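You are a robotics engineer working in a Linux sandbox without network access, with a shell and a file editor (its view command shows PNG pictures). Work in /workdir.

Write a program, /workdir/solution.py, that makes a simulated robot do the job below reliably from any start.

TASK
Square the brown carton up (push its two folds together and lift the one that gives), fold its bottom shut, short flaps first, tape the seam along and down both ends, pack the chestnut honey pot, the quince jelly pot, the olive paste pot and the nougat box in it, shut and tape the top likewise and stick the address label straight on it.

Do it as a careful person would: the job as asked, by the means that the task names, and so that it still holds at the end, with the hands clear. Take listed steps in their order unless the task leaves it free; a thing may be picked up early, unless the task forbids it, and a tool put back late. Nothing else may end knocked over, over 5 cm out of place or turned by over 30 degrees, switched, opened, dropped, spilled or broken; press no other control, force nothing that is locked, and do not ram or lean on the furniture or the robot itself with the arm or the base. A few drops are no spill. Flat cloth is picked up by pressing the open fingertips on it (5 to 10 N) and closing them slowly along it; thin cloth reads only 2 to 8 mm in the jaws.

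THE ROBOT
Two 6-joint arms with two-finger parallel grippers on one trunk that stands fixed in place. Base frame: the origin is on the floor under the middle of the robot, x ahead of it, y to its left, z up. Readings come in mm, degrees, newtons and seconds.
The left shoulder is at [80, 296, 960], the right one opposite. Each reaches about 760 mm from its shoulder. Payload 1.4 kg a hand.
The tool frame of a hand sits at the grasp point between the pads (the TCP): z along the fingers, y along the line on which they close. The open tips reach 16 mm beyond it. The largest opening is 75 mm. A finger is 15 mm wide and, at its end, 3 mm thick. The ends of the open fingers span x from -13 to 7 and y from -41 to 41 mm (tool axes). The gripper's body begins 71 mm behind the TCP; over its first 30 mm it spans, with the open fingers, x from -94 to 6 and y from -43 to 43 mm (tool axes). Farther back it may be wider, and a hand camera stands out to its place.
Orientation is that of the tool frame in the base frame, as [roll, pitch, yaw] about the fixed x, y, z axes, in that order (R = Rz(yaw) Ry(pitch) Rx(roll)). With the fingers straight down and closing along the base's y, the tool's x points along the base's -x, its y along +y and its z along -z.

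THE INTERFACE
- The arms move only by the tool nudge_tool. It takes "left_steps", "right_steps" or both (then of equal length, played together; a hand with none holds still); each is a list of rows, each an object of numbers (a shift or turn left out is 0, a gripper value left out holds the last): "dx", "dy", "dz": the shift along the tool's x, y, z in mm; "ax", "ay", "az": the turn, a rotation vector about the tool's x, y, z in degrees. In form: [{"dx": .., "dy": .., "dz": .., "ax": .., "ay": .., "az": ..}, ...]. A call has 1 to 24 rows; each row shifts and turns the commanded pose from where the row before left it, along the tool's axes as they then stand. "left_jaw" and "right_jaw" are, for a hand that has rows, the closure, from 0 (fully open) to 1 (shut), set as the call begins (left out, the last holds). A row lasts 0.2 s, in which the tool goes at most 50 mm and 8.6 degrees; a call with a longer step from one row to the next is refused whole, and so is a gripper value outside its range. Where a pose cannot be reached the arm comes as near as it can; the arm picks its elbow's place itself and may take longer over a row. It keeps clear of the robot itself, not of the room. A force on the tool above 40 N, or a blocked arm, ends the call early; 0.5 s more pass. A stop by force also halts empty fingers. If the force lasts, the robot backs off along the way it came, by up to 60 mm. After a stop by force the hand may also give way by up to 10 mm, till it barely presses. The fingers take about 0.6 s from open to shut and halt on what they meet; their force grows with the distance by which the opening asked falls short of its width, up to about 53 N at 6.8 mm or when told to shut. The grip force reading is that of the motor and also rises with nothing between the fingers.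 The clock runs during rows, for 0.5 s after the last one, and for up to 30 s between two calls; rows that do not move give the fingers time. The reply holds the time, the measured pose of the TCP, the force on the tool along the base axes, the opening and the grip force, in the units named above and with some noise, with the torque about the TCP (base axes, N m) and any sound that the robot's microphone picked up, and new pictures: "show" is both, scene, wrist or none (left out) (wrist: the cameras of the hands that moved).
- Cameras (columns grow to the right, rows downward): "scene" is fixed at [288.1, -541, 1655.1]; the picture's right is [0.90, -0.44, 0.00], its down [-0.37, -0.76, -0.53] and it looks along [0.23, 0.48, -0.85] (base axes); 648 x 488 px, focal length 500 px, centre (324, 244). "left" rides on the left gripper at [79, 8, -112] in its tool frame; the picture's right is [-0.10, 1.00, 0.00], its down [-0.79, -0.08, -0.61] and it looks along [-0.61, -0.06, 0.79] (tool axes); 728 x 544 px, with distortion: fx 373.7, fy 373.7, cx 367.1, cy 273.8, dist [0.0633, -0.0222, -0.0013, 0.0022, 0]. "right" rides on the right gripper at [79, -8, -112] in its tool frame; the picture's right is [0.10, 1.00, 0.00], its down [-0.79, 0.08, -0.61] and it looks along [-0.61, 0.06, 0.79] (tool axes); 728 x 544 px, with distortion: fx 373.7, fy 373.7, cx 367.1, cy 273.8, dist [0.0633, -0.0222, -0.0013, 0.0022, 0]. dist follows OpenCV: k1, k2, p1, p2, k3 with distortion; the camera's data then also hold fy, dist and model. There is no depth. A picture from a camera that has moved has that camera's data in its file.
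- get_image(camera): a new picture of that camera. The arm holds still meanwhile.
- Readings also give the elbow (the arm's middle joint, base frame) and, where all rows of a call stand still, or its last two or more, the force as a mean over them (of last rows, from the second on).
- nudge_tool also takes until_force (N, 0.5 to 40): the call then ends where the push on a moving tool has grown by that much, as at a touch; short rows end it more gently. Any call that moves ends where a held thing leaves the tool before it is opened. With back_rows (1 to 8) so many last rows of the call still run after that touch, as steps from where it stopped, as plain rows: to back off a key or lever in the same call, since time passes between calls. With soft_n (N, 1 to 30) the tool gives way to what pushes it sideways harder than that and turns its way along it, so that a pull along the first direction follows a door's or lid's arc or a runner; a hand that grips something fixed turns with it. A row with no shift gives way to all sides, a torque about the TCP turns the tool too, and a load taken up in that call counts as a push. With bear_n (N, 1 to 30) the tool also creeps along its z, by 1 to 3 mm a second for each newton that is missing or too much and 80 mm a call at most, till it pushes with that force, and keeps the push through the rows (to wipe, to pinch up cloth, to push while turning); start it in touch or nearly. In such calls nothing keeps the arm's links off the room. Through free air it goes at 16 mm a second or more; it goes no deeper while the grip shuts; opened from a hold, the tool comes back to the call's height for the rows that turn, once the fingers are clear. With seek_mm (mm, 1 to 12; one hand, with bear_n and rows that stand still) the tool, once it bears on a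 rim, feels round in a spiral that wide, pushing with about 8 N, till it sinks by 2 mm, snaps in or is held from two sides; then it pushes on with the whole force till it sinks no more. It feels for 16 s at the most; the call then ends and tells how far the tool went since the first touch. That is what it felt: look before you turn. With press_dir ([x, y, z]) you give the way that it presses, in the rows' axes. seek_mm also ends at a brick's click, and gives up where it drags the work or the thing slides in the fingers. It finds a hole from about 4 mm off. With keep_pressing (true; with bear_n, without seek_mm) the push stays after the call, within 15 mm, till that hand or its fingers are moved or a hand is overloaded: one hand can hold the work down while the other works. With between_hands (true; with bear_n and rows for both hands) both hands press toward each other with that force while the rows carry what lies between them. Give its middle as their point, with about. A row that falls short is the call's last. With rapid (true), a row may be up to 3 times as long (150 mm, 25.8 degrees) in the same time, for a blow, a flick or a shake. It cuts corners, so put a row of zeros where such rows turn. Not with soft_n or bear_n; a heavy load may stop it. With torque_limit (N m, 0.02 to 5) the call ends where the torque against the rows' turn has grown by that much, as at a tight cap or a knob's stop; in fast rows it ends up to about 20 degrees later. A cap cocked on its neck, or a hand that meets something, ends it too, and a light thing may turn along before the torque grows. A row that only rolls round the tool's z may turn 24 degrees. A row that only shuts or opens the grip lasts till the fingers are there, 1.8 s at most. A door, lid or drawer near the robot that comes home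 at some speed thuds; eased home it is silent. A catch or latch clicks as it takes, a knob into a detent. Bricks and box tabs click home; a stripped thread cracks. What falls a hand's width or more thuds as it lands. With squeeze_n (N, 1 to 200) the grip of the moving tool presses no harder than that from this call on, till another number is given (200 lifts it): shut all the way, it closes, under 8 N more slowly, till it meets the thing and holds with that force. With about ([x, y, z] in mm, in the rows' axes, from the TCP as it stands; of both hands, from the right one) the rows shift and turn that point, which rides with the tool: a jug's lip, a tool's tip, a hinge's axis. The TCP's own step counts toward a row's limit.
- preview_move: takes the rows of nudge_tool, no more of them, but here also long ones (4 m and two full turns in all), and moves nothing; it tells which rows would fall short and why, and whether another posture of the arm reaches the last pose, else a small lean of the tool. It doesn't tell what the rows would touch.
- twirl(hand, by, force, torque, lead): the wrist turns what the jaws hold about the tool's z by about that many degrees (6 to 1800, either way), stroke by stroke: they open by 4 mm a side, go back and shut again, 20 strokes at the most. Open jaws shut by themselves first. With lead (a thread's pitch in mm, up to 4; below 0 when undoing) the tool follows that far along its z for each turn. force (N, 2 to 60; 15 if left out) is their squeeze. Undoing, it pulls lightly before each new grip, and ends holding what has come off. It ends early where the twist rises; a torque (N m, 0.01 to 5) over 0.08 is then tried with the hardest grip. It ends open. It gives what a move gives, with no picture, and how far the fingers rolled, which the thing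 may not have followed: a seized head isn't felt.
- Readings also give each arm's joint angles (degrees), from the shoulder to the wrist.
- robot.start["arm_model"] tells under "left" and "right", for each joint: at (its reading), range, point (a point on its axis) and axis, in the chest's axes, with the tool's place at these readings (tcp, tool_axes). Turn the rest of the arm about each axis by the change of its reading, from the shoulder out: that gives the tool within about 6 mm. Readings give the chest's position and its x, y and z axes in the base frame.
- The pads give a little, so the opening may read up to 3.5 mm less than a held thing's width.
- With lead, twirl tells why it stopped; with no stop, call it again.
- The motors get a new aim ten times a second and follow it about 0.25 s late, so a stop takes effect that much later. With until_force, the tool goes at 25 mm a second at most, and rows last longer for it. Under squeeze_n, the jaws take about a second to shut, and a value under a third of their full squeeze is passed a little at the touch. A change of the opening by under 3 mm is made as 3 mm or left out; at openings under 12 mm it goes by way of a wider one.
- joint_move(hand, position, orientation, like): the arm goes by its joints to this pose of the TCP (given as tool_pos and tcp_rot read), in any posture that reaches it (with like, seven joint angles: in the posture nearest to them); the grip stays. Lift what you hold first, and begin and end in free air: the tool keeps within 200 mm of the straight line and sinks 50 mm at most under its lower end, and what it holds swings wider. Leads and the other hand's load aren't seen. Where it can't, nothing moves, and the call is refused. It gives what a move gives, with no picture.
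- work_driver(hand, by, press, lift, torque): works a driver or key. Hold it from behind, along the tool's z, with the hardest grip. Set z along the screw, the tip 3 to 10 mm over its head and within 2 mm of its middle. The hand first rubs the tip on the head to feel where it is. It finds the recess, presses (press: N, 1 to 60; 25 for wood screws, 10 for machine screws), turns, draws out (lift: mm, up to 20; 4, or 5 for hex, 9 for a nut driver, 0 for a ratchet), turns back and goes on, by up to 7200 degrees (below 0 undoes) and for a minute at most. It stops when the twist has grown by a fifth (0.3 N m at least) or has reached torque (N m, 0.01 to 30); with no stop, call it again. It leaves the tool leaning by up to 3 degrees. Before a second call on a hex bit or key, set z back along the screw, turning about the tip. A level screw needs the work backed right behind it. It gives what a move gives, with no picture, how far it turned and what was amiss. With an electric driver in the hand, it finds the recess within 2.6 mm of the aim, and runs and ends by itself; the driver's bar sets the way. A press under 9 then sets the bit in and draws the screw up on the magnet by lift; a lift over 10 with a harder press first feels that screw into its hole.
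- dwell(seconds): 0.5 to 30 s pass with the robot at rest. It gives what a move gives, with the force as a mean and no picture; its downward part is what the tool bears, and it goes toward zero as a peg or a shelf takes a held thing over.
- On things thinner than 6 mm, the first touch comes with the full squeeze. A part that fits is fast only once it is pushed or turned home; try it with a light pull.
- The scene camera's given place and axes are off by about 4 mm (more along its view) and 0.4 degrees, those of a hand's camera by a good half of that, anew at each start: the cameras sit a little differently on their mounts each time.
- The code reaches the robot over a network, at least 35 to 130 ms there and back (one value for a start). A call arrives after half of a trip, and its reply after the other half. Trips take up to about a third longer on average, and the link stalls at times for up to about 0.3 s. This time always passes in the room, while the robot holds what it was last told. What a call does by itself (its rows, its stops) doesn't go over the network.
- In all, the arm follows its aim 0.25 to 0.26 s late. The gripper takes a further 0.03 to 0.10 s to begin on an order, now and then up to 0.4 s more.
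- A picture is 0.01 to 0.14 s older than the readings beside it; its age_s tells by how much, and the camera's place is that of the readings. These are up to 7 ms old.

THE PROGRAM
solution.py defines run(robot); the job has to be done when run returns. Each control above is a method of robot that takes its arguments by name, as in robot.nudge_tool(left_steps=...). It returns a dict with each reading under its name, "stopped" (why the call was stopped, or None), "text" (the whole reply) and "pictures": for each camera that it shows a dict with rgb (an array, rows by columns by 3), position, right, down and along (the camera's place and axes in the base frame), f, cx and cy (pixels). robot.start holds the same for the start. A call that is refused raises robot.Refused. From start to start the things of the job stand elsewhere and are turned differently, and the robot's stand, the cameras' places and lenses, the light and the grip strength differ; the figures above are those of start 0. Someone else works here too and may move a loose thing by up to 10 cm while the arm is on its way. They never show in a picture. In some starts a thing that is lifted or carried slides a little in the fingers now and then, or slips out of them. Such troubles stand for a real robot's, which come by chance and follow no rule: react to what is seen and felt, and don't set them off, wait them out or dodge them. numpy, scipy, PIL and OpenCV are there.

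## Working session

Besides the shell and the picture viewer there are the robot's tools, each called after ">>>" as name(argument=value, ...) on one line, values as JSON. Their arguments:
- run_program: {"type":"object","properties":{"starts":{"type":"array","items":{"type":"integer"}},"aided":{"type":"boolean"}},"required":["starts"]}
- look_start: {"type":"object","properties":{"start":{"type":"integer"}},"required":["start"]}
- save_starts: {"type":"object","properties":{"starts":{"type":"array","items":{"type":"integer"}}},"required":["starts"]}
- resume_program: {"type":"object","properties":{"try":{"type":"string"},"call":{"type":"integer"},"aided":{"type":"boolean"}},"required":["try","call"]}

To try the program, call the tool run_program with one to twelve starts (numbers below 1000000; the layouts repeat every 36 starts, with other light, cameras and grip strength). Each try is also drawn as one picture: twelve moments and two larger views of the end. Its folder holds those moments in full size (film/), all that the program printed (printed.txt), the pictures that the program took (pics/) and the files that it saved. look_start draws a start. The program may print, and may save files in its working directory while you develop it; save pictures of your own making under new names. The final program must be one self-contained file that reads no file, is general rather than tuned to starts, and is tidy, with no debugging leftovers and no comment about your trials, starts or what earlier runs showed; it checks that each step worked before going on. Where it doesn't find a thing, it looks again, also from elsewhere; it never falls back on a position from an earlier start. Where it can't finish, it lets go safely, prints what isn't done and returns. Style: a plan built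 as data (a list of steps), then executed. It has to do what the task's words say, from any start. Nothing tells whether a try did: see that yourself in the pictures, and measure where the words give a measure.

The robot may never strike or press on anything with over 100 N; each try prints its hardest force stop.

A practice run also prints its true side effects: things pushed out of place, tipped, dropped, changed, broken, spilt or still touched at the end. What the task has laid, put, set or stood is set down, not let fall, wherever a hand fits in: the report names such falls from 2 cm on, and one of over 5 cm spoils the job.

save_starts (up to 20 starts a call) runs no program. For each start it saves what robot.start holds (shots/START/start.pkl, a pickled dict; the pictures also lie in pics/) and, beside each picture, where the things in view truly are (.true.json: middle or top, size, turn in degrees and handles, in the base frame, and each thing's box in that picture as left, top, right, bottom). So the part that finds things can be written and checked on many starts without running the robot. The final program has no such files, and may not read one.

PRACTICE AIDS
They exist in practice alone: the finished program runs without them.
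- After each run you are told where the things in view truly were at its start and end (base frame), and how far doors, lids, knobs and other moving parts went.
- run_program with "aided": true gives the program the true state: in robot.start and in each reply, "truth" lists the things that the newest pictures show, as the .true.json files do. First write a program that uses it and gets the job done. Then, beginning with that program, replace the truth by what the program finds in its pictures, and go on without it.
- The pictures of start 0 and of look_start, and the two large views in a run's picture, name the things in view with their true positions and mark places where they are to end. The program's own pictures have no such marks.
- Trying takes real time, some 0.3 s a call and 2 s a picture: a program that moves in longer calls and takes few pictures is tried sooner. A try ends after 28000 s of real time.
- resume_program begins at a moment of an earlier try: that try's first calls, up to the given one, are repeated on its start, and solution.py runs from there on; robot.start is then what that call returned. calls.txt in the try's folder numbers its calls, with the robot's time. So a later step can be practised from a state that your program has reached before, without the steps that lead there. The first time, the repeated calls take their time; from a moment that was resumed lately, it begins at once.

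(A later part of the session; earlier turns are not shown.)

```bash
cd /workdir; cat src/d_carton.py
```

```text
# ---------------------------------------------------------------- the carton

LENGTH, WIDTH, CARD, FLAP = 220.0, 160.0, 3.5, 81.0
HINGE = (50.5, 47.0, 50.5, 47.0)
FRONT, LEFT_END, BACK, RIGHT_END = range(4)
BOTTOM, TOP = 0, 1
FLAT, KEPT = 2.0, 0.55


class Carton:
    """Own axes: x to its left end, y from front wall to back wall, z to its top, from the tube's middle.

    spot: x, y and yaw on the table. Lying on its front wall, its top points the way of the yaw, and from
    there it is tipped about its long axis: by 90 it stands on its head, by -90 upright. opened is the
    angle between front wall and left end. flaps[BOTTOM or TOP][wall] is 90 when shut.
    """

    def __init__(self, spot, opened=FLAT, tipped=0.0, flaps=np.zeros((2, 4)), lift=0.0):
        self.spot, self.opened, self.tipped, self.lift = np.array(spot, float), opened, tipped, lift
        self.flaps = np.array(flaps, float)
        end = HINGE[FRONT] + (FLAP if sin(tipped) > 0 else CARD / 2)
        height = abs(cos(tipped)) * (CARD + sin(opened) * WIDTH / 2) + abs(sin(tipped)) * end
        self.frame = (flat_pose(*spot, TABLE + height + lift) @ pose(rotation=spin(1, tipped) @ axes(X, Y))
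                      @ pose(-cos(opened) * WIDTH / 2 * X))
        self.ahead, self.left = spin(2, spot[2]).T[:2]
        self.upper_end = TOP if tipped < 0 else BOTTOM

    def changed(self, **changes):
        return Carton(**{key: getattr(self, key) for key in ('spot', 'opened', 'tipped', 'flaps', 'lift')} | changes)

    def moved(self, move):
        return self.changed(spot=np.r_[place(move, np.r_[self.spot[:2], 0])[:2], self.spot[2] + yaw_of(move[:3, 0])])

    def placed(self, middle, wall, direction):
        """The carton with its middle at a place, and a wall facing a direction."""
        here = self.frame[:3, 3] * (1, 1, 0)
        return self.moved(flat_pose(*middle, yaw_of(direction) - yaw_of(self.outward(wall)), 0) @ pose(-here))

    def opened_to(self, angle, keep):
        """The carton at another angle, with one wall left where it is."""
        was, spot = self.boxes()[keep].frame, self.spot.copy()
        spot[2] += wrap(yaw_of(was[:3, 0]) - yaw_of(self.changed(opened=angle).boxes()[keep].frame[:3, 0]))
        spot[:2] += (was - self.changed(opened=angle, spot=spot).boxes()[keep].frame)[:2, 3]
        return self.changed(opened=angle, spot=spot)

    def folded(self, end, angles):
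        """The carton with the flaps of some walls at other angles."""
        flaps = self.flaps.copy()
        flaps[end, list(angles)] = list(angles.values())
        return self.changed(flaps=flaps)

    def let_go_at(self, state):
        """How the carton comes to rest if it is taken to a state and let go there."""
        return state.changed(flaps=self.flaps + KEPT * (state.flaps - self.flaps), lift=0, tipped=90 * round(state.tipped / 90))

    def on_flap(self, end, wall, out, along=0.0):
        """A point on a flap's outer face, so far out from its hinge and along it from the middle; and the normal."""
        frame, outer = self.flap(end, wall).frame, -1 if end == TOP else 1
        return place(frame, [along, outer * CARD / 2, out - FLAP / 2]), outer * frame[:3, 1]

    def outward(self, wall):
        folds = self.folds()
        return self.frame[:3, :3] @ unit(np.cross(folds[(wall + 1) % 4] - folds[wall], Z))

    def wall_toward(self, direction, walls=(LEFT_END, RIGHT_END)):
        return max(walls, key=lambda wall: self.outward(wall) @ direction)

    def folds(self):
        side = vec(-cos(self.opened), sin(self.opened), 0) * WIDTH
        front = np.array([-X, X]) * LENGTH / 2
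        return np.vstack([front, front[::-1] + side]) - side / 2

    def boxes(self):
        """Four walls, four bottom flaps, four top flaps."""
        folds, walls, flaps = self.folds(), [], ([], [])
        for k in range(4):
            a, b = folds[k], folds[(k + 1) % 4]
            along = unit(b - a)
            out = np.cross(along, Z)
            middle = (a + b) / 2 + out * CARD / 2
            walls.append(Box(self.frame @ pose(middle, axes(Z, along)), (norm(b - a), CARD, 2 * HINGE[k])))
            for end, up in ((BOTTOM, -Z), (TOP, Z)):
                reach = up * cos(self.flaps[end, k]) - out * sin(self.flaps[end, k])
                frame = pose(middle + up * HINGE[k] + reach * FLAP / 2, axes(reach, along))
                flaps[end].append(Box(self.frame @ frame, (norm(b - a) - 6, CARD, FLAP)))
        return walls + flaps[BOTTOM] + flaps[TOP]

    def balls(self, frame):
        """Balls along the tube's edges and across its walls, in the axes of a frame."""
        folds = self.folds()
        ring = np.vstack([np.linspace(a, b, 4, endpoint=False) for a, b in zip(folds, np.roll(folds, -1, 0))])
        ends = HINGE[FRONT] - 6 + FLAP * cos(self.flaps.min(1))
        middles = np.vstack([ring + z * Z for z in np.linspace(-ends[BOTTOM], ends[TOP], 5)])
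        return np.c_[place(inverse(frame) @ self.frame, middles), np.full(len(middles), 14)]

    def rim(self):
        """Points a little inside the edges of walls and flaps."""
        return np.vstack([place(box.frame, [(x, 0, z) for x in (-1, 0, 1) for z in (-1, 1)] * (box.half - 4))
                          for box in self.boxes()])

    def flap(self, end, wall):
        return self.boxes()[4 + 4 * end + wall]

    def parts(self):
        return [box.corners() for box in self.boxes()]


def likeliest_place(views, carton, reach, turns):
    """The carton shifted and turned to where its outline has the most card inside and the least outside."""
    (shifts, far), middle, best = table_moves(0 * Z, reach, 10), carton.frame[:3, 3], (-np.inf, carton)
    for angle in turns:
        turned = carton.moved(pose(middle, spin(2, angle)) @ pose(-middle))
        parts, shown, seen = turned.parts(), 0.0, 10.0
        for view in views:
            a, b, share, _, normals = rim_samples(view, view.frame, parts, 0 * view.hidden, 24)
            rim = np.vstack(parts)[a] * (1 - share) + np.vstack(parts)[b] * share + shifts[:, None, :3, 3]
            inside, outside = (rim + out * normals @ view.frame[:3, :2].T for out in (-10, 10))
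            both = view.sees(inside) & view.sees(outside)
            shown += ((view.sample('taped card', inside) - view.sample('taped card', outside)) * both).sum(1)
            seen += both.sum(1)
        score = shown / seen - (far + 2 * abs(angle)) / 2500
        if score.max() > best[0]:
            best = score.max(), turned.moved(shifts[score.argmax()])
    return best[1]


def swing_flaps(carton, end, walls, fit):
    """The carton with these flaps swung to where it covers the most card and the least else in a fit's pictures."""
    gains = [(view.like('taped card') - view.like('table') - view.like('white')) * (hidden['taped card'] == 0)
             * (norm(view.frame[:3, 3] - carton.frame[:3, 3]) / view.focal[0]) ** 2 for view, hidden in zip(fit.views, fit.hidden)]
    frames = [fit.frame(index) for index in range(len(gains))]
    for wall in walls:
        index, was = 4 + 4 * end + wall, carton.flaps[end, wall]
        angles = np.r_[was, np.arange(-42, 90, 6)]
        score, parts = -25 * np.abs(angles - was), carton.parts()
        flaps = [carton.folded(end, {wall: angle}).parts()[index] for angle in angles]
        for view, frame, gain in zip(fit.views, frames, gains):
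            open_gain = gain * (view.outline(parts[:index] + parts[index + 1:], frame) == 0)
            score += [open_gain[view.outline([flap], frame) > 0].sum() for flap in flaps]
        carton = carton.folded(end, {wall: angles[score.argmax()]})
    return carton


def tape_on_ends(views, carton):
    """How well the bottom's tape shows on an end wall. Lying or standing, the carton's outline is much the same."""
    legs = [[(side * (LENGTH / 2 + CARD), y, z, side, 0, 0) for y in (-10, 0, 10) for z in (-38, -28)] for side in (-1, 1)]
    return max(match([view], [('tape', leg, 1)], carton.frame[None])[0] for leg in legs for view in views)


def table_map(views, colour, z, cell=6.0):
    """A plan of the table: above 0 where the colour shows at height z, below 0 where bare table does."""
    xs, ys = np.arange(100, 900, cell), np.arange(-800, 550, cell)
    grid = np.stack([*np.meshgrid(xs, ys, indexing='ij'), np.full((len(xs), len(ys)), z)], -1)
    score = sum(view.sample(colour, grid) - view.sample('table', grid) for view in views)
    return grid, (score / np.maximum(sum(view.sees(grid).astype(int) for view in views), 1)).astype(np.float32)


def best_rectangle(grid, score, size, rim, yaws):
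    """x, y, yaw and score of the rectangle that is fullest inside and emptiest around."""
    cell = grid[1, 0, 0] - grid[0, 0, 0]
    steps = np.arange(-(count := int((norm(size) / 2 + rim) / cell) + 1), count + 1) * cell
    offsets, best = np.stack(np.meshgrid(steps, steps, indexing='ij'), -1), (0, 0, 0, -np.inf)
    for yaw in yaws:
        out = (np.abs(offsets @ spin(2, yaw)[:2, :2]) - np.asarray(size) / 2).max(-1)
        inside, around = out < 0, (out > 0) & (out < rim)
        fits = cv2.filter2D(score, -1, (inside / inside.sum() - 0.6 * around / around.sum()).astype(np.float32),
                            borderType=cv2.BORDER_CONSTANT)
        where = np.unravel_index(fits.argmax(), fits.shape)
        if fits[where] > best[3]:
            best = (*grid[where][:2], yaw, fits[where])
    return best


def flat_shape(values):
    return {'card': Carton(values).parts()}


def spot_flat_carton(views):
    """A first guess at where the flat carton lies; None if it does not show."""
    x, y, yaw, score = best_rectangle(*table_map(views, 'card', TABLE + 9), (262, 380), 30, range(-90, 90, 3))
    return vec(x - 80 * sin(yaw), y + 80 * cos(yaw), yaw) if score > 0.5 else None


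def half_turned(spot):
    return np.r_[place(flat_pose(*spot), [0, -WIDTH, 0])[:2], wrap(spot[2] + 180)]


def right_way_round(spot, views):
    """The flat carton's outline is the same both ways round; the slots between its flaps are not."""
    frame, darkness = flat_pose(*spot, TABLE + 11), []
    for slot in (-50, -110):
        points = place(frame, [[[s * x, slot + y, 0] for s in (-1, 1) for x in range(62, 124, 6)]
                               for y in range(-16, 17, 2)])
        depth = 0.0
        for view in views:
            seen = view.sees(points).all(0)
            if seen.sum() > 3:
                level = view.at(view.colours[..., 2], view.project(points))[:, seen].mean(1)
                depth += (np.median(level) - level.min()) * seen.sum()
        darkness.append(depth)
    return spot if darkness[0] >= darkness[1] else half_turned(spot)
```

```bash
cd /workdir; cat src/e_job.py
```

```text
# ---------------------------------------------------------------- the job

def HOOK(*a): pass


SEAM = spin(2, 122.0) @ X
FAR = np.cross(SEAM, Z)

# The gun's roller along the seam and above it, the gun's lean, and its push ahead and down in N.
STROKE = {
    'to the end': [(-55, -40, -20, 0, 0), (-32, -42, -46, 0, 0), (-26, -44, -46, 0, 0), (-20, -44, -46, 1, 0)],
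    'make it take': [(-20, -44, -46, 5, 0), (-20, -42, -49, 5, 0), (-20, -40, -52, 6, 0), (-20, -37, -55, 8, 0)],
    'up': [*[(-20, up, -46, 5, 0) for up in (-33, -21, -9)], (-20, -4, -44, 1, 0), (-22, 14, -35, 0, 0)],
    'onto the top': [(-10, 16, -24, 0, 0), (0, 15, -12, 0, 0), (6, 12, 0, 0, 2), (11, 12, 0, 0, 6)],
    'along': [(along, 12, 0, 0, 6) for along in (32, 45, 60, 75, 90, 105)],
    'on': [(105 + 2 * lean - lean // 60 * 5, 12, lean, 0, 6) for lean in range(10, 61, 10)],
    'round the edge': [(224, 12, 62, 0, 2), (246, 14, 70, 0, 0), (248, -2, 70, 0, 0), (246, -9, 70, -1, 0)],
    'down': [(246, up, lean, -4, 0) for up, lean in ((-9, 70), (-21, 67), (-33, 63))],
    'tilt back': [(246, -42, 58, -4, 0), (246, -42, 51, -3, 0), (246, -42, 44, -3, 0)],
    'cut': [(246, -42, lean, -3, 0) for lean in (36, 28, 22)]}

BENCH, PACKING = vec(420, -120), vec(380, -55)
ATTEMPTS = 4
RAISED = -28.0
HOOKING = {LEFT: 30.0, RIGHT: 70.0}
FIXED = ('feeder', 'label', 'leaflet', 'gun')


def squared(carton):
    """How the flat carton will lie once it has been pushed open and has sprung back."""
    return carton.changed(opened=58).folded(BOTTOM, {BACK: RAISED})


def seam_of(carton):
    """The frame at the right end of the seam on top: x along the seam, z up."""
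    along = carton.outward(carton.wall_toward(SEAM))
    return pose(carton.frame[:3, 3], axes(Z, along)) @ pose((-LENGTH / 2 - CARD, 0, HINGE[FRONT] + CARD / 2))


def first_possible(action, choices):
    for choice in choices[:-1]:
        try:
            return action(choice)
        except NoRoom:
            pass
    return action(choices[-1])


class Job:
    def __init__(self, robot):
        self.rig = Rig(robot)
        self.carton = self.gun = self.gun_home = self.label = None
        self.loose, self.taped, self.passing, self.troubled = list(GOODS), set(), [], False

    def attempt(self, step, *arguments):
        """Does a step; where it goes wrong, lets go, sees how the carton has been left and begins anew."""
        self.rig.leeway = 0.0
        for count in range(1, ATTEMPTS + 1):
            self.troubled = count > 1
            try:
                if self.troubled and self.carton and max(state.opened for state in [self.carton, *self.passing]) > FLAT:
                    self.find_carton(HANDS, 4, 8, others=[*map(self.carton.let_go_at, self.passing[::-2])])
                    self.clear_hands()
                self.passing = []
                return step(self, *arguments)
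            except (Trouble, self.rig.robot.Refused) as trouble:
                print('RETRY', trouble)
                self.rig.leeway += 3.5 * isinstance(trouble, NoRoom)
                self.stand_back()
                if count == ATTEMPTS:
                    raise Trouble(str(trouble)) from trouble

    def stand_back(self):
        """Sets down what the hands carry, lets go and takes them out of the way."""
        for hand in (RIGHT, LEFT, RIGHT):
            for action in (self.put_back, self.release, self.rig.park):
                with suppress(Trouble, self.rig.robot.Refused):
                    action(hand)

    def put_back(self, hand):
        rig, arm = self.rig, self.rig[hand]
        if arm.carried == 'gun' and arm.width > 1.2:
            self.put_gun()
        elif arm.carried and arm.width > 1.2:
            rig.travel(hand, shifted(arm.taken_at, 70 * Z), step=25, twist=6)
            rig.move({hand: arm.taken_at}, step=6)
        arm.carry()

    def release(self, hand):
        arm = self.rig[hand]
        if not arm.carried and (arm.taken_at is not None or self.rig.clearance(hand, arm.q) < 5):
            self.let_go(hand, min(arm.width + 12, 75), 45)

    # ---- finding things

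    def keep(self, carton):
        self.carton = carton
        self.rig.things['carton'] = carton.boxes()

    def survey(self):
        """Finds the flat carton and, from pictures of it, how far the joints are off their readings."""
        rig = self.rig
        rig.things['unknown'] = [block((170, 1000), (-800, 600), (TABLE, TABLE + 85)),
                                 block((640, 1000), (-600, 200), (TABLE, 1050))]
        views = [rig.picture(hand) for hand in HANDS]
        for hand in HANDS:
            rig.park(hand)
        views.append(rig.picture('scene'))
        spot = spot_flat_carton(views)
        for y in (-150, -350, 50):
            if spot is None:
                views += filter(None, [rig.look(RIGHT if y < 0 else LEFT, vec(430, y, TABLE), X * 0.3 - Z, 420)])
                spot = spot_flat_carton(views)
        if spot is None:
            raise Trouble('the flat carton is not to be seen')
        middle = Carton(spot).frame[:3, 3]
        for hand in HANDS:
            views += rig.tour(hand, middle, 8)
            rig.park(hand)
        spread = np.r_[ARM_SPREAD, ARM_SPREAD, SCENE_SPREAD]
        for _ in range(2):
            fit = Fit(flat_shape, spot, (30, 30, 6), views, 48, sway=rig.camera_pose, extra_spread=spread)
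            for view in views:
                view.frame = rig.camera_pose(view, fit.extra)
            spot = right_way_round(fit.values, views)
            if norm(spot - fit.values) < 1:
                break
        if fit.quality < 0.5:
            raise Trouble('what was taken for the flat carton does not have its shape')
        for hand, errors in zip(HANDS, fit.extra[:-6].reshape(2, -1)):
            rig[hand].calibrate(errors)
        rig.scene_error = fit.extra[-6:]
        self.keep(Carton(spot))
        self.views, self.fit = views[2:], fit

    def search(self, name, spot):
        """Looks over the table from more and more places till spot(views) finds a thing."""
        for x, y in [(x, y) for x in (150, 350) for y in (250, 0, -250, -500)] + [(None, None)]:
            found = spot(self.views)
            if found is not None:
                return found
            if x is not None:
                self.views += filter(None, [self.rig.look(LEFT if y >= 0 else RIGHT, vec(self.front + x, y, TABLE),
                                                          vec(x / 500, 0, -1), 400)])
        raise Trouble(f'the {name} is not to be seen')

    def find_the_rest(self):
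        """Finds the table's edges and what else stands on it."""
        rig, views = self.rig, self.views
        self.front = -table_edge(views, -X, np.arange(-450, -90, 4.0), np.arange(-700, 300, 15.0))
        middle = vec(self.front + 170, self.carton.spot[1] + 290, TABLE + 30)
        looks = {LEFT: [(vec(-30, 40, 0), -Z), (vec(40, -60, 0), vec(1, -.3, -1)), (vec(70, 40, 0), vec(.6, -.6, -1))],
                 RIGHT: [(vec(20, -60, 0), vec(.4, 1, -1)), (vec(280, -390, 50), vec(1, 0, -.6))]}
        self.views = views[:1]
        for hand in HANDS:
            self.views += filter(None, [rig.look(hand, middle + by, sight, 380) for by, sight in looks[hand]])
            if hand == LEFT:
                rig.park(hand)
        self.side = table_edge(views + self.views, Y, np.arange(250, 650, 4.0), self.front + np.arange(20, 600, 15.0))
        rig.things['leaflet'] = self.search('leaflet', lambda seen: spot_leaflet(seen + views[1::3], self.front))
        self.keep_label(self.search('label', spot_label))
        for name in GOODS:
            rig.things[name] = [self.search(name, lambda seen: self.spot(name, seen, middle, 330))]
        del rig.things['unknown'][1]
        self.find_gun()
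        del rig.things['unknown']
        self.bench, self.packing = self.stand_near(BENCH, (570, 440)), self.stand_near(PACKING, (470, 530))
        print('table', self.front, self.side, 'bench', self.bench, self.packing)

    def screens(self, *skip):
        return [box.corners() for name, boxes in self.rig.things.items() if name not in skip for box in boxes]

    def room_around(self, outlines, wanted):
        """A cost for outlines (..., n, 3) that leave less than the wanted room to things that are to stay."""
        return sum(np.maximum(room - apart(outlines, box.corners()), 0)
                   for name, room in zip(FIXED, wanted) for box in self.rig.things[name][:3])

    def stand_near(self, wish, reaches):
        """The nearest place where the carton has room to be worked on."""
        moves, far = table_moves(np.r_[wish, 0], 120, 5)
        outline = place(pose(np.r_[wish, 0], axes(Z, SEAM)), CORNERS * (LENGTH / 2 + CARD, WIDTH / 2 + CARD, 0))
        outlines = outline + moves[:, None, :3, 3]
        overhang = np.maximum(self.front - 25 - outlines[..., 0].min(1), 0)
        stretch = sum(np.maximum(norm(wish + moves[:, :2, 3] - shoulder_axis(hand)[:2]) - reach, 0)
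                      for hand, reach in zip(HANDS, reaches))
        tight = self.room_around(outlines, (25, 25, 80, 25)) + np.maximum(-20 - moves[:, 0, 3], 0)
        return wish + moves[np.argmin(far + stretch + 3 * (tight + overhang)), :2, 3]

    def measure(self, views, guess, shear, flaps):
        """Fits the carton to pictures; shear and flaps tell how far its angles may be off the guess."""
        def carton(values):
            return guess.changed(spot=values[:3], opened=values[3], flaps=values[4:].reshape(2, 4))

        def fitted(start):
            return Fit(lambda values: {'taped card': carton(values).parts()}, np.r_[start.spot, start.opened, start.flaps.ravel()],
                       np.r_[12, 12, 4, shear, spread.ravel()], views, 16, {'taped card': screens})
        spread, screens = np.where(guess.flaps == 90, 0.01, flaps), self.screens('carton', 'leaflet')
        fit = fitted(guess)
        end = guess.upper_end
        swung = swing_flaps(carton(fit.values), end, np.flatnonzero(spread[end] > 2), fit)
        if np.abs(swung.flaps - carton(fit.values).flaps).max() > 5:
            fit = max(fit, fitted(swung), key=lambda one: one.quality)
        found = carton(fit.values)
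        return fit.quality * (fit.matched > 30), found.changed(flaps=np.where(guess.flaps == 90, 90, found.flaps)), fit

    def find_carton(self, hands, shear=1.0, flaps=1.5, reach=110.0, others=()):
        """Looks at the carton, from more places if need be, and keeps it as it is found: as expected, or like others."""
        rig, views, carton, turned = self.rig, [self.rig.picture('scene')], self.carton, 20
        for angle, distance, enough in ((0, 400, 0.82), (45, 440, 0.78), (-45, 480, 0.72), (0, 520, 0.58)):
            for hand in hands:
                sight = unit((carton.frame[:3, 3] - shoulder_axis(hand)) * (1, 1, 0)) @ spin(2, angle)
                views += filter(None, [rig.look(hand, carton.frame[:3, 3], 0.7 * sight - Z, distance, firm=0.5)])
            if angle < 0:
                reach, turned, shear = 170, 70, shear if self.taped else 16
            guesses = [carton.changed(opened=max(carton.opened + k * shear, FLAT)) for k in ((-1, 0, 1) if shear > 4 else (0,))]
            found = [self.measure(views, likeliest_place(views, guess, reach, range(-turned, turned + 1, 5)), shear, flaps)
                     for guess in (*guesses, *others)]
            if self.taped and any(other.tipped != carton.tipped for other in others):
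                found = [(quality * min(0.3 + 1.2 * tape_on_ends(views, state), 1), state, fit) for quality, state, fit in found]
            print('   found', *[(round(q, 2), s.tipped) for q, s, _ in found])
            quality, best, self.fit = max(found, key=lambda one: one[0])
            self.views = views
            if quality > enough:
                self.passing = []
                return self.keep(best)
        raise Trouble('the carton is not to be seen as it should be')

    # ---- hands at work

    def pick(self, hand, states, offers, width=0.0, skip=(), other=None):
        """The best of the ways on offer, while the carton goes through its states."""
        work, self.passing = in_turn([state.boxes() for state in states]), states
        self.k = self.rig.choose(hand, *offers, ('carton', *skip), width, work, other=other)
        way = offers[0][self.k]
        print(hand, self.rig.chosen, way[1, :3, 3], way[1, :3, 2] * 100, way[-1, :3, 2] * 100)
        return way

    def follow(self, ways, widths, outcome, force=5.0):
        """Takes hands to the beginnings of their ways and along them together, pushing ahead with their fingertips."""
        rig = self.rig
        for hand, way in ways.items():
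            rig.travel(hand, way[0], jaws={hand: widths[hand]}, margin=15)
            rig.guide(hand, TIP)
        count, ahead = len(way), dict.fromkeys(ways, 0 * Z)
        for k in [0, *range(count), count - 1]:
            steps = {hand: place(way[k], TIP) - place(way[k - 1], TIP) for hand, way in ways.items()}
            ahead |= {hand: unit(step) for hand, step in steps.items() if k > 1 and norm(step) > 1}
            off = rig.glide({hand: way[k] for hand, way in ways.items()}, {hand: force * ahead[hand] for hand in ways}, 7, 4)
            print('   off', k, *[o[:3] for o in off.values()], *[rig[hand].force for hand in ways])
        self.keep(outcome)

    def grasp(self, hand, before, frame, width, squeeze):
        """Takes the open fingers to a frame from one before it, and shuts them."""
        rig = self.rig
        rig.travel(hand, before, jaws={hand: width}, margin=15)
        rig.guide(hand, 0 * Z)
        for share in (0.15, 0.3, 0.8, 1):
            off = rig.glide({hand: partway(before, frame, share)}, step=10)
        rig.grip(hand, 0, hold=6, squeeze_n=squeeze)
        print('   grasp', off[hand], rig[hand].width)
        rig[hand].taken_at = frame
        return rig[hand].width

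    def let_go(self, hand, width=20.0, back=55.0):
        self.rig.grip(hand, width, hold=4)
        self.rig.back_off(hand, back)

    def press(self, hand, frames, force):
        """Leads the fingertips through frames and presses them down at the last."""
        self.rig.guide(hand, TIP)
        for frame in frames:
            self.rig.glide({hand: frame})
        self.rig.glide({hand: frames[-1]}, {hand: -force * Z})

    def lift_off(self, hand, height=45.0):
        rig, frame = self.rig, self.rig[hand].led
        rig.glide({hand: frame})
        rig.glide({hand: shifted(frame, height * Z)}, step=9)

    def leaning(self, count, spread=0.8, about=-Z):
        """Rotations of a hand that points more or less down, and how far each leans."""
        random = self.rig.random
        pointing = unit(random.normal(0, 1, (count, 3)) * (1, 1, 0) * random.uniform(0, spread, (count, 1)) + about)
        return axes(pointing, random.normal(0, 1, (count, 3))), np.degrees(np.arccos(-pointing[:, 2]))
```

```bash
cd /workdir; cat src/b_vision.py; cat /tmp/fc.py | head -40; cat /tmp/m.py
```

```text
# ---------------------------------------------------------------- pictures

TABLE_TINT = vec(-0.23, -0.25)


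def ramp(values, zero, one):
    return np.clip((values - zero) / (one - zero), 0, 1)


def log_colours(rgb):
    """Per pixel: log(red / green), log(blue / green), log(green)."""
    level = np.log(cv2.GaussianBlur(rgb.astype(np.float32), (0, 0), 0.8) + 4)
    return np.dstack([level[..., 0] - level[..., 1], level[..., 2] - level[..., 1], level[..., 1]])


def colour_cast(rgb):
    """A camera's colour cast and brightness, taken from the green table."""
    colours = log_colours(rgb)
    green = (colours[..., 0] < -0.05) & (colours[..., 1] < -0.1) & (colours[..., 2] > 3.8)
    if green.mean() < 0.01:
        return vec(0, 0, 4.8)
    return np.median(colours[green], 0) - np.r_[TABLE_TINT, 0]


COLOURS = {
    'table': lambda r, b, v: ramp(r, -0.04, -0.14) * ramp(b, 0, -0.1) * ramp(b, -0.85, -0.5) * ramp(v, -1.3, -0.9),
    'card': lambda r, b, v: (np.minimum(ramp(r, -0.2, 0.17), ramp(b, -0.1, -0.32)) * ramp(r, 0.5, 0.36)
                             * ramp(b, -0.85, -0.62) * ramp(v, -2.0, -1.3)),
    'red': lambda r, b, v: ramp(r, 0.1, 0.8) * ramp(b, -0.9, -0.55),
    'tape': lambda r, b, v: ramp(b, -0.45, -0.95) * ramp(r, 0.0, 0.25),
    'yellow': lambda r, b, v: ramp(r, -0.1, 0.02) * ramp(r, 0.32, 0.22) * ramp(b, -0.4, -0.52) * ramp(b, -1.0, -0.8),
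    'olive': lambda r, b, v: ramp(b, -0.45, -0.75) * ramp(r, 0.1, -0.05),
    'other': lambda r, b, v: np.maximum.reduce([ramp(r, -0.18, 0), ramp(b, -0.4, -0.8), ramp(b, -0.15, 0.2)]),
    'white': lambda r, b, v: ramp(np.hypot(r, b), 0.3, 0.1) * ramp(v, -0.1, 0.4),
    'blue': lambda r, b, v: ramp(b - r, 0.15, 0.6),
    'dark': lambda r, b, v: ramp(np.hypot(r + 0.06, b - 0.05), 0.26, 0.14) * ramp(v, 0.25, -0.1),
    'taped card': lambda *tint: np.minimum(COLOURS['card'](*tint) + COLOURS['tape'](*tint), 1),
}


def camera_frame(picture):
    axes_given = np.array([picture['right'], picture['down'], picture['along']], float).T
    return pose(picture['position'], Rotation.from_matrix(axes_given).as_matrix())


def own_hand_parts(width):
    """Convex parts of the gripper in the tool frame."""
    fingers = [[(x, s * (width / 2 + y), z) for x, y, z in
                [(-13, 0, 14), (7, 0, 14), (-13, 4, 14), (7, 4, 14), (5, 0, -68), (5, 28, -68), (5, 28, -55),
                 (-92, 0, -68), (-92, 28, -68), (-92, 0, -55), (-92, 28, -55)]] for s in (-1, 1)]
    return [np.array(finger, float) for finger in fingers] + [block((-94, 8), (-46, 46), (-112, -61)).corners()]


class View:
    """A picture free of distortion, with the camera's frame and the pixels that tell nothing."""

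    def __init__(self, camera, picture, cast):
        self.camera, self.read = camera, camera_frame(picture)
        self.frame, self.q = self.read, None
        self.focal, self.centre = vec(picture['f'], picture.get('fy', picture['f'])), vec(picture['cx'], picture['cy'])
        self.rgb = np.ascontiguousarray(picture['rgb'])
        self.hidden = np.zeros(self.rgb.shape[:2], np.uint8)
        if 'dist' in picture:
            lens = np.array([[self.focal[0], 0, self.centre[0]], [0, self.focal[1], self.centre[1]], [0, 0, 1]])
            self.rgb = cv2.undistort(self.rgb, lens, np.array(picture['dist'], float))
            inside = cv2.undistort(255 - self.hidden, lens, np.array(picture['dist'], float))
            self.hidden = cv2.dilate((inside < 250).astype(np.uint8), np.ones((5, 5)))
        self.colours = log_colours(self.rgb) - cast.astype(np.float32)
        self.likeness = {}

    def like(self, colour):
        if colour not in self.likeness:
            self.likeness[colour] = COLOURS[colour](*np.moveaxis(self.colours, 2, 0)).astype(np.float32)
        return self.likeness[colour]

    def local(self, points, frame=None):
        frame = self.frame if frame is None else frame
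        return (np.asarray(points, float) - frame[:3, 3]) @ frame[:3, :3]

    def project(self, points, frame=None):
        local = self.local(points, frame)
        return local[..., :2] / np.maximum(local[..., 2:], 8) * self.focal + self.centre

    def outline(self, parts, frame=None, grow=0):
        mask = np.zeros_like(self.hidden)
        for part in parts:
            if self.local(part, frame)[:, 2].max() > 8:
                hull = cv2.convexHull(np.clip(self.project(part, frame) * 8, -2e5, 2e5).astype(np.int32))
                cv2.fillConvexPoly(mask, hull, 1, shift=3)
        return cv2.dilate(mask, np.ones((2 * grow + 1,) * 2)) if grow else mask

    def hide_balls(self, middles, radii):
        for pixel, depth, radius in zip(self.project(middles), self.local(middles)[:, 2], radii):
            if depth > radius + 20 and np.abs(pixel).max() < 3000:
                cv2.circle(self.hidden, tuple(int(p) for p in pixel), int((radius + 5) * self.focal[0] / depth), 1, -1)

    def at(self, image, pixels, outside=0.0, order=1):
        return map_coordinates(image, [pixels[..., 1], pixels[..., 0]], order=order, cval=outside)

    def sees(self, points):
        return (self.at(self.hidden, self.project(points), 1, 0) == 0) & (self.local(points)[..., 2] > 20)

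    def sample(self, colour, points):
        """How much of the colour shows at these points; 0 where they can't be seen."""
        return self.at(self.like(colour), self.project(points)) * self.sees(points)


def rim_samples(view, frame, parts, hidden, gap):
    """Points along the outline of convex parts: (corner, corner, share), their pixels and outward normals."""
    corners, pairs, first = view.project(np.vstack(parts), frame), [], 0
    ahead = view.local(np.vstack(parts), frame)[:, 2] > 15
    for part in parts:
        hull = first + cv2.convexHull(corners[first:first + len(part)].astype(np.float32), returnPoints=False).ravel()
        if ahead[hull].all() and len(hull) > 2:
            pairs += list(zip(hull, np.roll(hull, -1)))
        first += len(part)
    pairs = np.array(pairs, int).reshape(-1, 2)
    counts = np.clip(norm(corners[pairs[:, 1]] - corners[pairs[:, 0]]) / gap + 0.7, 0, 40).astype(int)
    a, b = np.repeat(pairs, counts, 0).T
    share = np.concatenate([(np.arange(n) + 0.5) / n for n in counts if n] or [[]])[:, None]
    points = np.vstack(parts)
    pixels = view.project(points[a] * (1 - share) + points[b] * share, frame)
    along = unit(corners[b] - corners[a])
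    normals = np.c_[along[:, 1], -along[:, 0]]
    covered = view.outline(parts, frame)
    free = view.at(hidden, pixels, 1, 0) == 0
    for out in (1.6, 5):
        free &= view.at(covered, pixels + out * normals, 1, 0) == 0
    return a[free], b[free], share[free], pixels[free], normals[free]


def find_steps(view, image, hidden, pixels, normals, reach, width=3):
    """Where the image drops most along each normal: distance in pixels, and size of the drop."""
    steps = np.arange(-reach - width, reach + width + 1)
    lines = pixels[:, None] + steps[None, :, None] * normals[:, None]
    values, blind = view.at(image, lines), view.at(hidden, lines, 1, 0)
    count = 2 * reach + 1
    drop = sum(values[:, width - k:][:, :count] - values[:, width + k:][:, :count] for k in range(1, width + 1)) / width
    drop[(blind[:, :count] + blind[:, 2 * width:]) > 0] = 0
    best = np.clip((drop * (1 - 0.3 * (steps[width:-width] / reach) ** 2)).argmax(1), 1, count - 2)
    before, peak, after = (drop[np.arange(len(best)), best + k] for k in (-1, 0, 1))
    return best - reach + np.clip(0.5 * (before - after) / np.minimum(before - 2 * peak + after, -1e-6), -1, 1), peak


class Fit:
    """Fits the outlines of a model to pictures.

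    shape(values) gives {colour: convex parts}; screens, in the same form, are where outlines can't be told.
    Each camera may also lie a little off its frame. With sway, the cameras' frames depend on further
    unknowns: sway(view, extra) gives the frame.
    """

    def __init__(self, shape, guess, spread, views, reach=24, screens=(), sway=None, extra_spread=(), gap=12):
        self.shape, self.views, self.gap = shape, views, gap
        self.sway = sway or (lambda view, extra: view.frame)
        self.own, self.shared = len(guess), len(guess) + len(extra_spread)
        slack = [vec(.8, .8, .8, .12, .12, .12) if sway else vec(2.5, 2.5, 2.5, .5, .5, .5) for _ in views]
        self.prior = np.r_[guess, np.zeros(len(extra_spread) + 6 * len(views))]
        self.spread = np.concatenate([spread, extra_spread] + slack)
        self.all = self.prior.copy()
        self.hidden = [{colour: view.hidden | view.outline(parts, grow=2) for colour, parts in dict(screens).items()}
                       for view in views]
        for radius in [r for r in (48, 36, 24, 24, 16, 16, 10, 10, 6, 4, 4) if r <= reach]:
            self.improve(radius)
        self.values, self.extra = self.all[:self.own], self.all[self.own:self.shared]

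    def frame(self, index, values=None):
        values = self.all if values is None else values
        return nudged(self.sway(self.views[index], values[self.own:self.shared]), values[self.shared + 6 * index:][:6])

    def improve(self, radius):
        tiny, unit_steps = 1e-3, np.eye(len(self.all))
        shapes = [self.shape(self.all[:self.own] + tiny * step[:self.own]) for step in unit_steps[:self.own]]
        shape, slopes, misses, looked = self.shape(self.all[:self.own]), [], [], 0
        for index, view in enumerate(self.views):
            frame = self.frame(index)
            others = [*range(self.own, self.shared), *range(self.shared + 6 * index, self.shared + 6 * index + 6)]
            frames = [self.frame(index, self.all + tiny * unit_steps[k]) for k in others]
            for colour, parts in shape.items():
                hidden = self.hidden[index].get(colour, view.hidden)
                a, b, share, pixels, normals = rim_samples(view, frame, parts, hidden, self.gap)
                miss, drop = find_steps(view, view.like(colour), hidden, pixels, normals, radius)
                good, looked = drop > 0.3, looked + len(a)

                def across(model, camera):
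                    points = np.vstack(model[colour])
                    moved = view.project(points[a] * (1 - share) + points[b] * share, camera) - pixels
                    return (moved * normals).sum(1)[good] / tiny
                slope = np.zeros((good.sum(), len(self.all)))
                slope[:, :self.own] = np.transpose([across(model, frame) for model in shapes])
                slope[:, others] = np.transpose([across(shape, camera) for camera in frames])
                slopes.append(slope)
                misses.append(miss[good])
        slope, miss, scale = np.vstack(slopes), np.concatenate(misses), max(radius / 4, 0.9)
        change, stiffness = np.zeros(len(self.all)), self.spread ** -2.0
        for soften in (3, 1.5, 1, 1):
            weight = 1 / (1 + ((miss - slope @ change) / (scale * soften)) ** 2) / (2 * scale) ** 2
            system = slope.T @ (slope * weight[:, None]) + np.diag(stiffness)
            change = np.linalg.solve(system, slope.T @ (weight * miss) + stiffness * (self.prior - self.all))
        self.all = self.all + change
        self.matched = int((np.abs(miss - slope @ change) < 2).sum())
        self.quality = self.matched / max(looked, 1)
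        self.system, self.doubt = system, np.sqrt(np.diag(np.linalg.inv(system)))[:self.own]


def table_moves(about, reach, step, turns=(0,)):
    """Ways in which a thing may have been shifted on the table and turned about a point; and how far."""
    steps = np.arange(-int(reach / step), int(reach / step) + 1) * step
    x, y, yaw = np.reshape(np.meshgrid(steps, steps, turns), (3, -1))
    return pose(about + np.c_[x, y, 0 * x], spin(2, yaw)) @ pose(-about), np.hypot(x, y) + 2 * np.abs(yaw)


def match(views, marks, frames):
    """For each frame of a thing, how well its marks (colour, points, weight) show: 1 at best.

    Points may come with normals; they then count only where they face the camera.
    """
    score, turns = np.zeros(len(frames)), np.swapaxes(frames[:, :3, :3], 1, 2)
    for colour, given, weight in marks:
        given = np.asarray(given, float)
        points, shown, seen = given[:, :3] @ turns + frames[:, None, :3, 3], 0.0, 0.0
        for view in views:
            pixels = np.rint(view.project(points)).astype(int)
            column, row = (np.clip(pixels[..., k], 0, size - 1) for k, size in enumerate(view.hidden.shape[::-1]))
            sees = (view.hidden[row, column] == 0) & (column == pixels[..., 0]) & (row == pixels[..., 1])
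            if given.shape[1] > 3:
                sees &= (unit(view.frame[:3, 3] - points) * (given[:, 3:] @ turns)).sum(-1) > 0.3
            shown, seen = shown + (view.like(colour)[row, column] * sees).mean(1), seen + sees.mean(1)
        score += weight * (shown + 0.06) / (seen + 0.15)
    return score
import os; os.environ['OPENBLAS_NUM_THREADS']='1'
import sys; sys.path.insert(0,'/workdir/dev')
from dv import *
def mk(run,ck,fc):
    job,n,tr=pickle.load(open(f'/workdir/runs/{run}/ck_{ck}.pkl','rb'))
    o=load_views(f'/workdir/runs/{run}/fc_{fc}.pkl'); job.rig.things=o['things']; job.carton=o['was']
    return job,o
if __name__=='__main__':
    job,o=mk('090_start96',9,636); views=o['views']; was=o['was']
    for nv in (2,3,4):
      for t in (0,-90,90):
        guess=was.changed(tipped=t)
        moves, far = table_moves(guess.frame[:3, 3], 110, 10, range(-20, 21, 5))
        score = match(views[:nv], [('taped card', guess.rim(), 1)], moves) - far / 4000
        q,c,fit=job.measure(views[:nv], guess.moved(moves[score.argmax()]), 1, 3)
        print(nv,t,round(score.max(),2),guess.moved(moves[score.argmax()]).spot,round(q,2),fit.matched,c.spot,c.flaps[1])
    print(was.spot)
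    sheet(job,views,'/workdir/v/m.png',was.parts(),.8,2)
import sys,cv2,numpy as np,glob
# m.py out run:pic[:x0,y0,x1,y1] ...
ims=[]
for a in sys.argv[1:]:
    r,p,*c=a.split(':'); im=cv2.imread(glob.glob(f'/workdir/runs/{r}/pics/{p}*.png')[0] if '/' not in p else f'/workdir/runs/{r}/{p}')
    if c: x0,y0,x1,y1=map(int,c[0].split(',')); im=im[y0:y1,x0:x1]
    ims.append(cv2.resize(im,(560,420),interpolation=cv2.INTER_CUBIC))
n=2 if len(ims) in(2,4) else min(3,len(ims)); ims+=[ims[0]*0]*(-len(ims)%n)
cv2.imwrite('/workdir/v/m.png',np.vstack([np.hstack(ims[i:i+n]) for i in range(0,len(ims),n)]))
```

```bash
cd /workdir; cat src/g_flaps.py
```

```text
    # ---- the flaps

    def sides(self):
        """The walls at the seam's left and right end, the far one and the near one."""
        left = self.carton.wall_toward(SEAM)
        far = self.carton.wall_toward(np.cross(self.carton.outward(left), Z), (FRONT, BACK))
        return left, (left + 2) % 4, far, (far + 2) % 4

    def folding(self, end, *stages, start=None):
        """The carton at moments on its way through stages of flap angles; the first moment comes twice."""
        states = [start or self.carton] * 2
        for goals in stages:
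            start = states[-1].flaps[end]
            count = int(max(abs(goal - start[wall]) for wall, goal in goals.items()) / 14) + 1
            states += [states[-1].folded(end, {wall: start[wall] + k / count * (goal - start[wall])
                                               for wall, goal in goals.items()}) for k in range(1, count + 1)]
        return states

    def pinches(self, states, end, wall, corner=None, count=4000):
        """Ways for a hand to pinch a flap and go with it, beginning clear of it; and their cost.

        It is taken at its free edge, or at the corner that lies toward a direction.
        """
        random, flaps = self.rig.random, [state.flap(end, wall) for state in states]
        along, slant = random.uniform(-1, 1, count) * (flaps[0].half[0] - 20), random.uniform(-62, 62, count)
        depth, cost = np.full(count, 20.0), 0.1 * np.abs(slant)
        if corner is not None:
            sign, depth = np.sign(flaps[0].frame[:3, 0] @ corner), random.uniform(16, 30, count)
            along, slant = sign * (flaps[0].half[0] - random.uniform(14, 24, count)), sign * (65 + slant / 3)
        rotation = spin(1, slant) @ DOWN @ spin(2, random.choice([0, 180], count))
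        grips = pose(np.outer(along, X) + np.outer(FLAP / 2 - depth, Z), rotation)
        ways = np.array([flap.frame for flap in flaps]) @ grips[:, None]
        ways[:, 0] = ways[:, 0] @ pose(-52 * Z)
        return ways, cost

    def pinch(self, hand, way):
        if not 1.2 < self.grasp(hand, way[0], way[1], 32, 30) < 6:
            raise Trouble('the flap is not in the fingers')

    def pushes(self, states, end, wall, outs, sideways, toward, width=0.0, count=4000):
        """Ways for a fingertip to follow a flap, beginning clear of it; and their cost.

        The tip slips from outs[0] to outs[1] from the hinge, at a place in the range sideways, counted from
        the flap's middle toward a direction. Of open fingers, the outer one pushes and both end level.
        """
        random, outward = self.rig.random, states[0].outward(wall)
        side = np.cross(Z, outward) * np.sign(np.cross(Z, outward) @ toward)
        angles = np.array([state.flaps[end, wall] for state in states])
        share = (angles - angles[0]) / (angles[-1] - angles[0])
        points, normals = map(np.array, zip(*[state.on_flap(end, wall, out) for state, out
                                              in zip(states, outs[0] + share * (outs[1] - outs[0]))]))
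        points[0] += 12 * normals[0] + 30 * Z
        points[1:] += 6 * normals[1:] * (share[1:, None] == 0)
        points = points + random.uniform(*sideways, (count, 1, 1)) * side
        first = random.uniform(-15, 55, count)
        last = np.zeros(count) if width else random.uniform(-25, 55, count)
        lean = (first[:, None] + np.outer(last - first, share))[..., None]
        slant = random.uniform(-50, 50, (count, 1, 1)) + random.uniform(-25, 25, (count, 1, 1)) * (1 - share[:, None])
        pointing = -(outward * sin(lean) + Z * cos(lean)) * cos(slant) + side * sin(slant)
        if width:
            flip = random.choice([-1, 1], (count, 1, 1))
            rotation = axes(pointing, y=outward * flip)
            points = points - rotation[..., 1] * flip * (width / 2 + TIP_HALF[1])
        else:
            rotation = axes(pointing, random.normal(0, 1, (count, 1, 3)) * (1, 1, 0))
        return touching(points, normals, rotation), 0.2 * np.abs(first - 25) + 0.1 * np.abs(slant[:, -1, 0])

    def bend(self, states, end, walls, corner=None):
        """Each hand pinches the flap of its wall and takes it through the carton's states; they keep hold."""
        rig, ways, other = self.rig, {}, None
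        for hand, wall in walls.items():
            skip = ['other'] * (other is None and len(walls) > 1)
            ways[hand] = self.pick(hand, states, self.pinches(states, end, wall, corner), 16, skip, other)
            other = rig[hand].reach(ways[hand])[0]
        for hand, way in ways.items():
            self.pinch(hand, way)
        rig.move({hand: way[2:-1] for hand, way in ways.items()}, step=7, twist=3.5, hold=15)
        rig.settle({hand: way[-2] for hand, way in ways.items()})
        print('   bent', *[change_between(rig[hand].tool, way[-2]) for hand, way in ways.items()], *[rig[hand].force for hand in ways])
        rig.move({hand: way[-1] for hand, way in ways.items()}, step=7, twist=3.5)
        self.keep(states[-1])

    def lean_flap(self, end, wall):
        """The right hand leans a short flap in and keeps hold; it pulls the carton square and into place meanwhile."""
        carton = self.carton
        square = carton.opened_to(135 - carton.opened / 2, (wall + 2) % 4)
        states = [carton, carton, square] + [square.folded(end, {wall: angle})
                                             for angle in np.linspace(carton.flaps[end, wall], 52, 6)[1:]]
        there = states[-1].changed(opened=90).placed(self.bench, self.sides()[0], SEAM)
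        self.bend(states + [there, there.folded(end, {wall: 30})], end, {RIGHT: wall})

    def span_flaps(self, end, carton, skip=()):
        """How the right hand's open fingers push the right short flap down and come to rest on both."""
        _, right, far, _ = self.sides()
        states = self.folding(end, {right: 97}, start=carton)
        with self.rig.keeping_free([carton.folded(end, {far: angle}).flap(end, far) for angle in (20, 40, 60, 80)]):
            return states, self.pick(RIGHT, states, self.pushes(states, end, right, (70, 72), (15, 55), -FAR, 75), 75, skip)

    def lean_left_flap(self, end):
        left = self.sides()[0]
        if self.carton.flaps[end, left] < 18:
            self.spread_long_flaps(end, -2 if self.troubled else 2.5)
            self.lean_flap(end, left)
            self.let_go(RIGHT)
            self.find_carton([RIGHT], shear=4, flaps=3)
        if self.carton.flaps[end, left] < 18:
            raise Trouble('the short flap does not go in')

    def spread_long_flaps(self, end, most):
        """Bends the long flaps out if they lean in by more than an angle, so that the short ones pass between them."""
        for wall in self.sides()[2:]:
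            if self.carton.flaps[end, wall] > most:
                states = self.folding(end, {wall: -20}, {wall: -8})
                self.let_go(first_possible(lambda hand: self.bend(states, end, {hand: wall}) or hand, (RIGHT, LEFT)))
                self.clear_hands()

    def fold_short_flaps(self, end):
        """Folds both short flaps down and leans the far long one over them, which keeps them there."""
        rig, (left, right, far, near) = self.rig, self.sides()
        if self.carton.flaps[end, far] > 22:
            return self.keep(self.carton.folded(end, {left: 86, right: 86}))
        if self.carton.flaps[end, right] < 18:
            self.lean_flap(end, right)
            self.find_carton([LEFT], shear=3, flaps=3, reach=30)
        else:
            self.bring_to(self.bench)
            self.keep(self.carton.folded(end, {left: 25, right: 25}))
        HOOK(self, 'locked')
        states = self.folding(end, {left: 99})
        later = rig.joints(RIGHT, self.span_flaps(end, states[-1], ['other'])[1])
        with rig.keeping_free([Balls(*rig[RIGHT].balls(later[[0, 2, 4, -1]], 75))]):
            way = self.pick(LEFT, states, self.pushes(states, end, left, (33, 37), (-55, 55), FAR))
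        self.follow({LEFT: way}, {LEFT: 0}, states[-1], 0)
        self.release(RIGHT)
        self.find_carton([RIGHT], shear=2, flaps=4, reach=30)
        HOOK(self, 'shortL')
        states, way = self.span_flaps(end, self.carton)
        self.follow({RIGHT: way}, {RIGHT: 75}, states[-1])
        rig.back_off(LEFT, 40)
        self.keep(self.carton.folded(end, {left: 95}))
        HOOK(self, 'shorts')
        try:
            self.find_carton([LEFT], shear=2, flaps=2, reach=40)
            self.lean_long_flap(end, far)
        finally:
            rig.move({RIGHT: way[-2::-1]}, step=14)
        self.keep(self.carton.folded(end, {left: 86, right: 86}))
        rig.park(RIGHT)
        self.let_go(LEFT)
        self.find_carton([LEFT], shear=2, flaps=4)
        if self.carton.flaps[end, far] < 22:
            raise Trouble('the long flap does not stay over the short ones')

    def fold_long_flaps(self, end):
        far, near = self.sides()[2:]
        self.bring_to(self.bench)
        if end == BOTTOM and self.carton.flaps[end, near] < 22:
            self.lean_long_flap(end, near)
            self.let_go(LEFT)
            self.find_carton([LEFT], shear=2, flaps=4)
        HOOK(self, 'long')
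        self.crease(end)
        if self.carton.flaps[end, [far, near]].min() < 38:
            raise Trouble('the long flaps spring back too far')

    def lean_long_flap(self, end, wall):
        """The left hand takes a long flap by its corner, bends it as far as there is room and keeps hold."""
        def bend(angle):
            states = self.folding(end, {wall: angle}) + [self.carton.folded(end, {wall: 0.6 * angle})]
            self.bend(states, end, {LEFT: wall}, SEAM)
        first_possible(bend, (70, 63, 57, 52, 47))

    def crease(self, end):
        """Presses both long flaps right down, so that they spring back less; an upright one waits for the other."""
        rig, (far, near) = self.rig, self.sides()[2:]
        states = self.folding(end, {far: 89} | ({near: 89} if self.carton.flaps[end, near] > 18 else {}), {near: 89})
        top = pose(self.carton.frame[:3, 3] + HINGE[FRONT] * Z, axes(Z, SEAM))
        rig.grip(LEFT, 0)
        with rig.keeping_free([block((-300, -30), (-200, 200), (100, 400), top)]):
            left = self.pick(LEFT, states, self.pushes(states, end, far, (65, 60), (0, 15), SEAM), skip=['other'])
        right = self.pick(RIGHT, states, self.pushes(states, end, near, (65, 60), (-15, 0), SEAM),
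                          other=rig[LEFT].reach(left)[0])
        self.follow({LEFT: left, RIGHT: right}, {LEFT: 0, RIGHT: 0}, self.carton.folded(end, {far: 48, near: 48}))
        rig.robot.dwell(seconds=8)
        rig.move({LEFT: left[-2::-1], RIGHT: right[-2::-1]}, step=14)
        rig.park(LEFT)
        self.find_carton([RIGHT], shear=1, flaps=4, reach=30)

    # ---- turning over

    def clasps(self, path, wall, spot, count=3000):
        """Ways for shut fingertips to press on a wall and go with the carton, beginning and ending clear; and their cost.

        The spot is given in the carton's axes, from the wall's middle. The hand may tip less than the carton,
        which then swings on the fingertips by its own weight.
        """
        random, frames = self.rig.random, np.array([state.boxes()[wall].frame for state in path])
        own_axes = frames[0, :3, :3].T @ path[0].frame[:3, :3]
        around, slant, lag = random.uniform((0, 25, 0), (360, 72, 0.7), (count, 1, 3)).T[..., None].swapaxes(1, 2)
        rotation = axes((X * cos(around) + Z * sin(around)) * sin(slant) + Y * cos(slant), random.normal(0, 1, (count, 1, 3)))
        rotation = spin(1, own_axes[1, 0] * lag[..., 0] * [path[0].tipped - state.tipped for state in path]) @ rotation
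        grips = touching(own_axes @ spot - CARD / 2 * Y, -Y, rotation)
        grips[:, [0, -1]] = shifted(grips[:, [0, -1]], -22 * Y)
        return frames @ grips, (0.3 * np.abs(slant - 45) + 60 * lag).ravel()

    def tip_over(self, goal, spot, lift=14.0):
        """Takes the carton between both hands' fingertips and sets it down as the goal shows it."""
        rig, start = self.rig, self.carton
        change = np.r_[goal.spot[:2] - start.spot[:2], wrap(goal.spot[2] - start.spot[2])]
        path = [start.changed(spot=start.spot + change * k, tipped=start.tipped + k * (goal.tipped - start.tipped))
                for k in np.linspace(0, 1, 7)]
        heights = np.array([place(state.frame, spot)[2] for state in path])
        lifts = lift + np.maximum.accumulate(heights) - heights
        path = [start] * 2 + [state.changed(lift=height) for state, height in zip(path, lifts)] + [goal] * 2
        walls = dict(zip(HANDS, self.sides()))
        right = self.pick(RIGHT, path, self.clasps(path, walls[RIGHT], spot), skip=['other'])
        left = self.pick(LEFT, path, self.clasps(path, walls[LEFT], spot), other=rig.joints(RIGHT, right))
        ways = {LEFT: left, RIGHT: right}
        for hand, way in ways.items():
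            rig.travel(hand, way[0], jaws={hand: 0}, margin=15)
            rig.guide(hand, TIP)
        for k, force in [(0, 0), (1, 0), (1, 3), *((k, 12) for k in range(1, len(path) - 1)), (-2, 0), (-1, 0)]:
            off = rig.glide({hand: way[k] for hand, way in ways.items()},
                            {hand: -force * path[k].outward(wall) for hand, wall in walls.items()})
            HOOK(self, k, off)
        self.keep(goal)
        rig.park(RIGHT)
        self.find_carton([RIGHT], shear=1, flaps=3, others=[goal.changed(tipped=goal.tipped + by) for by in (-90, 90) if lift])

    def bring_to(self, middle, within=45.0):
        """Slides the carton to a place, with its seam the usual way, unless it stands so."""
        goal = self.carton.placed(middle, self.sides()[2], FAR)
        if norm(goal.rim() - self.carton.rim()).max() > within:
            self.tip_over(goal, (0, 0, 0), 0)

    def turn_upright(self):
        """Tips the carton by quarter turns, each time holding it where it comes to hang as it is to stand."""
        self.make_room()
        for _ in range(4):
            tipped, middle, spot = -90, self.packing, (0, 5 * cos(self.carton.tipped), 28)
            if self.carton.tipped == 90:
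                tipped, middle, spot = 0, self.bench, (0, 60, 2)
            if self.carton.tipped != -90:
                self.tip_over(self.carton.changed(tipped=tipped).placed(middle, self.sides()[0], SEAM), spot)
        if self.carton.tipped != -90:
            raise Trouble('the carton does not come upright')

    def swing_short_flaps(self, angle, rest, middle):
        """Both hands bend the short top flaps to an angle, from which they spring back, and draw the carton to a place."""
        left, right = self.sides()[:2]
        states = self.folding(TOP, {left: angle, right: angle}) + [self.carton.folded(TOP, {left: rest, right: rest})]
        self.bend(states + [states[-1].placed(middle, left, SEAM)] * 2, TOP, {LEFT: left, RIGHT: right})
        for hand in HANDS:
            self.let_go(hand)
        self.rig.park(LEFT)
        self.find_carton([RIGHT], shear=0.3, flaps=5)

    def raise_short_flaps(self):
        for name in GOODS:
            self.rig.things.pop(name, None)
        self.spread_long_flaps(TOP, 1.3)
        first_possible(lambda angle: self.swing_short_flaps(angle, KEPT * angle - 12, self.bench), (18, 10, 3))

    def open_out(self):
        self.swing_short_flaps(-52, -28, self.packing)
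        self.rig.park(RIGHT)
```

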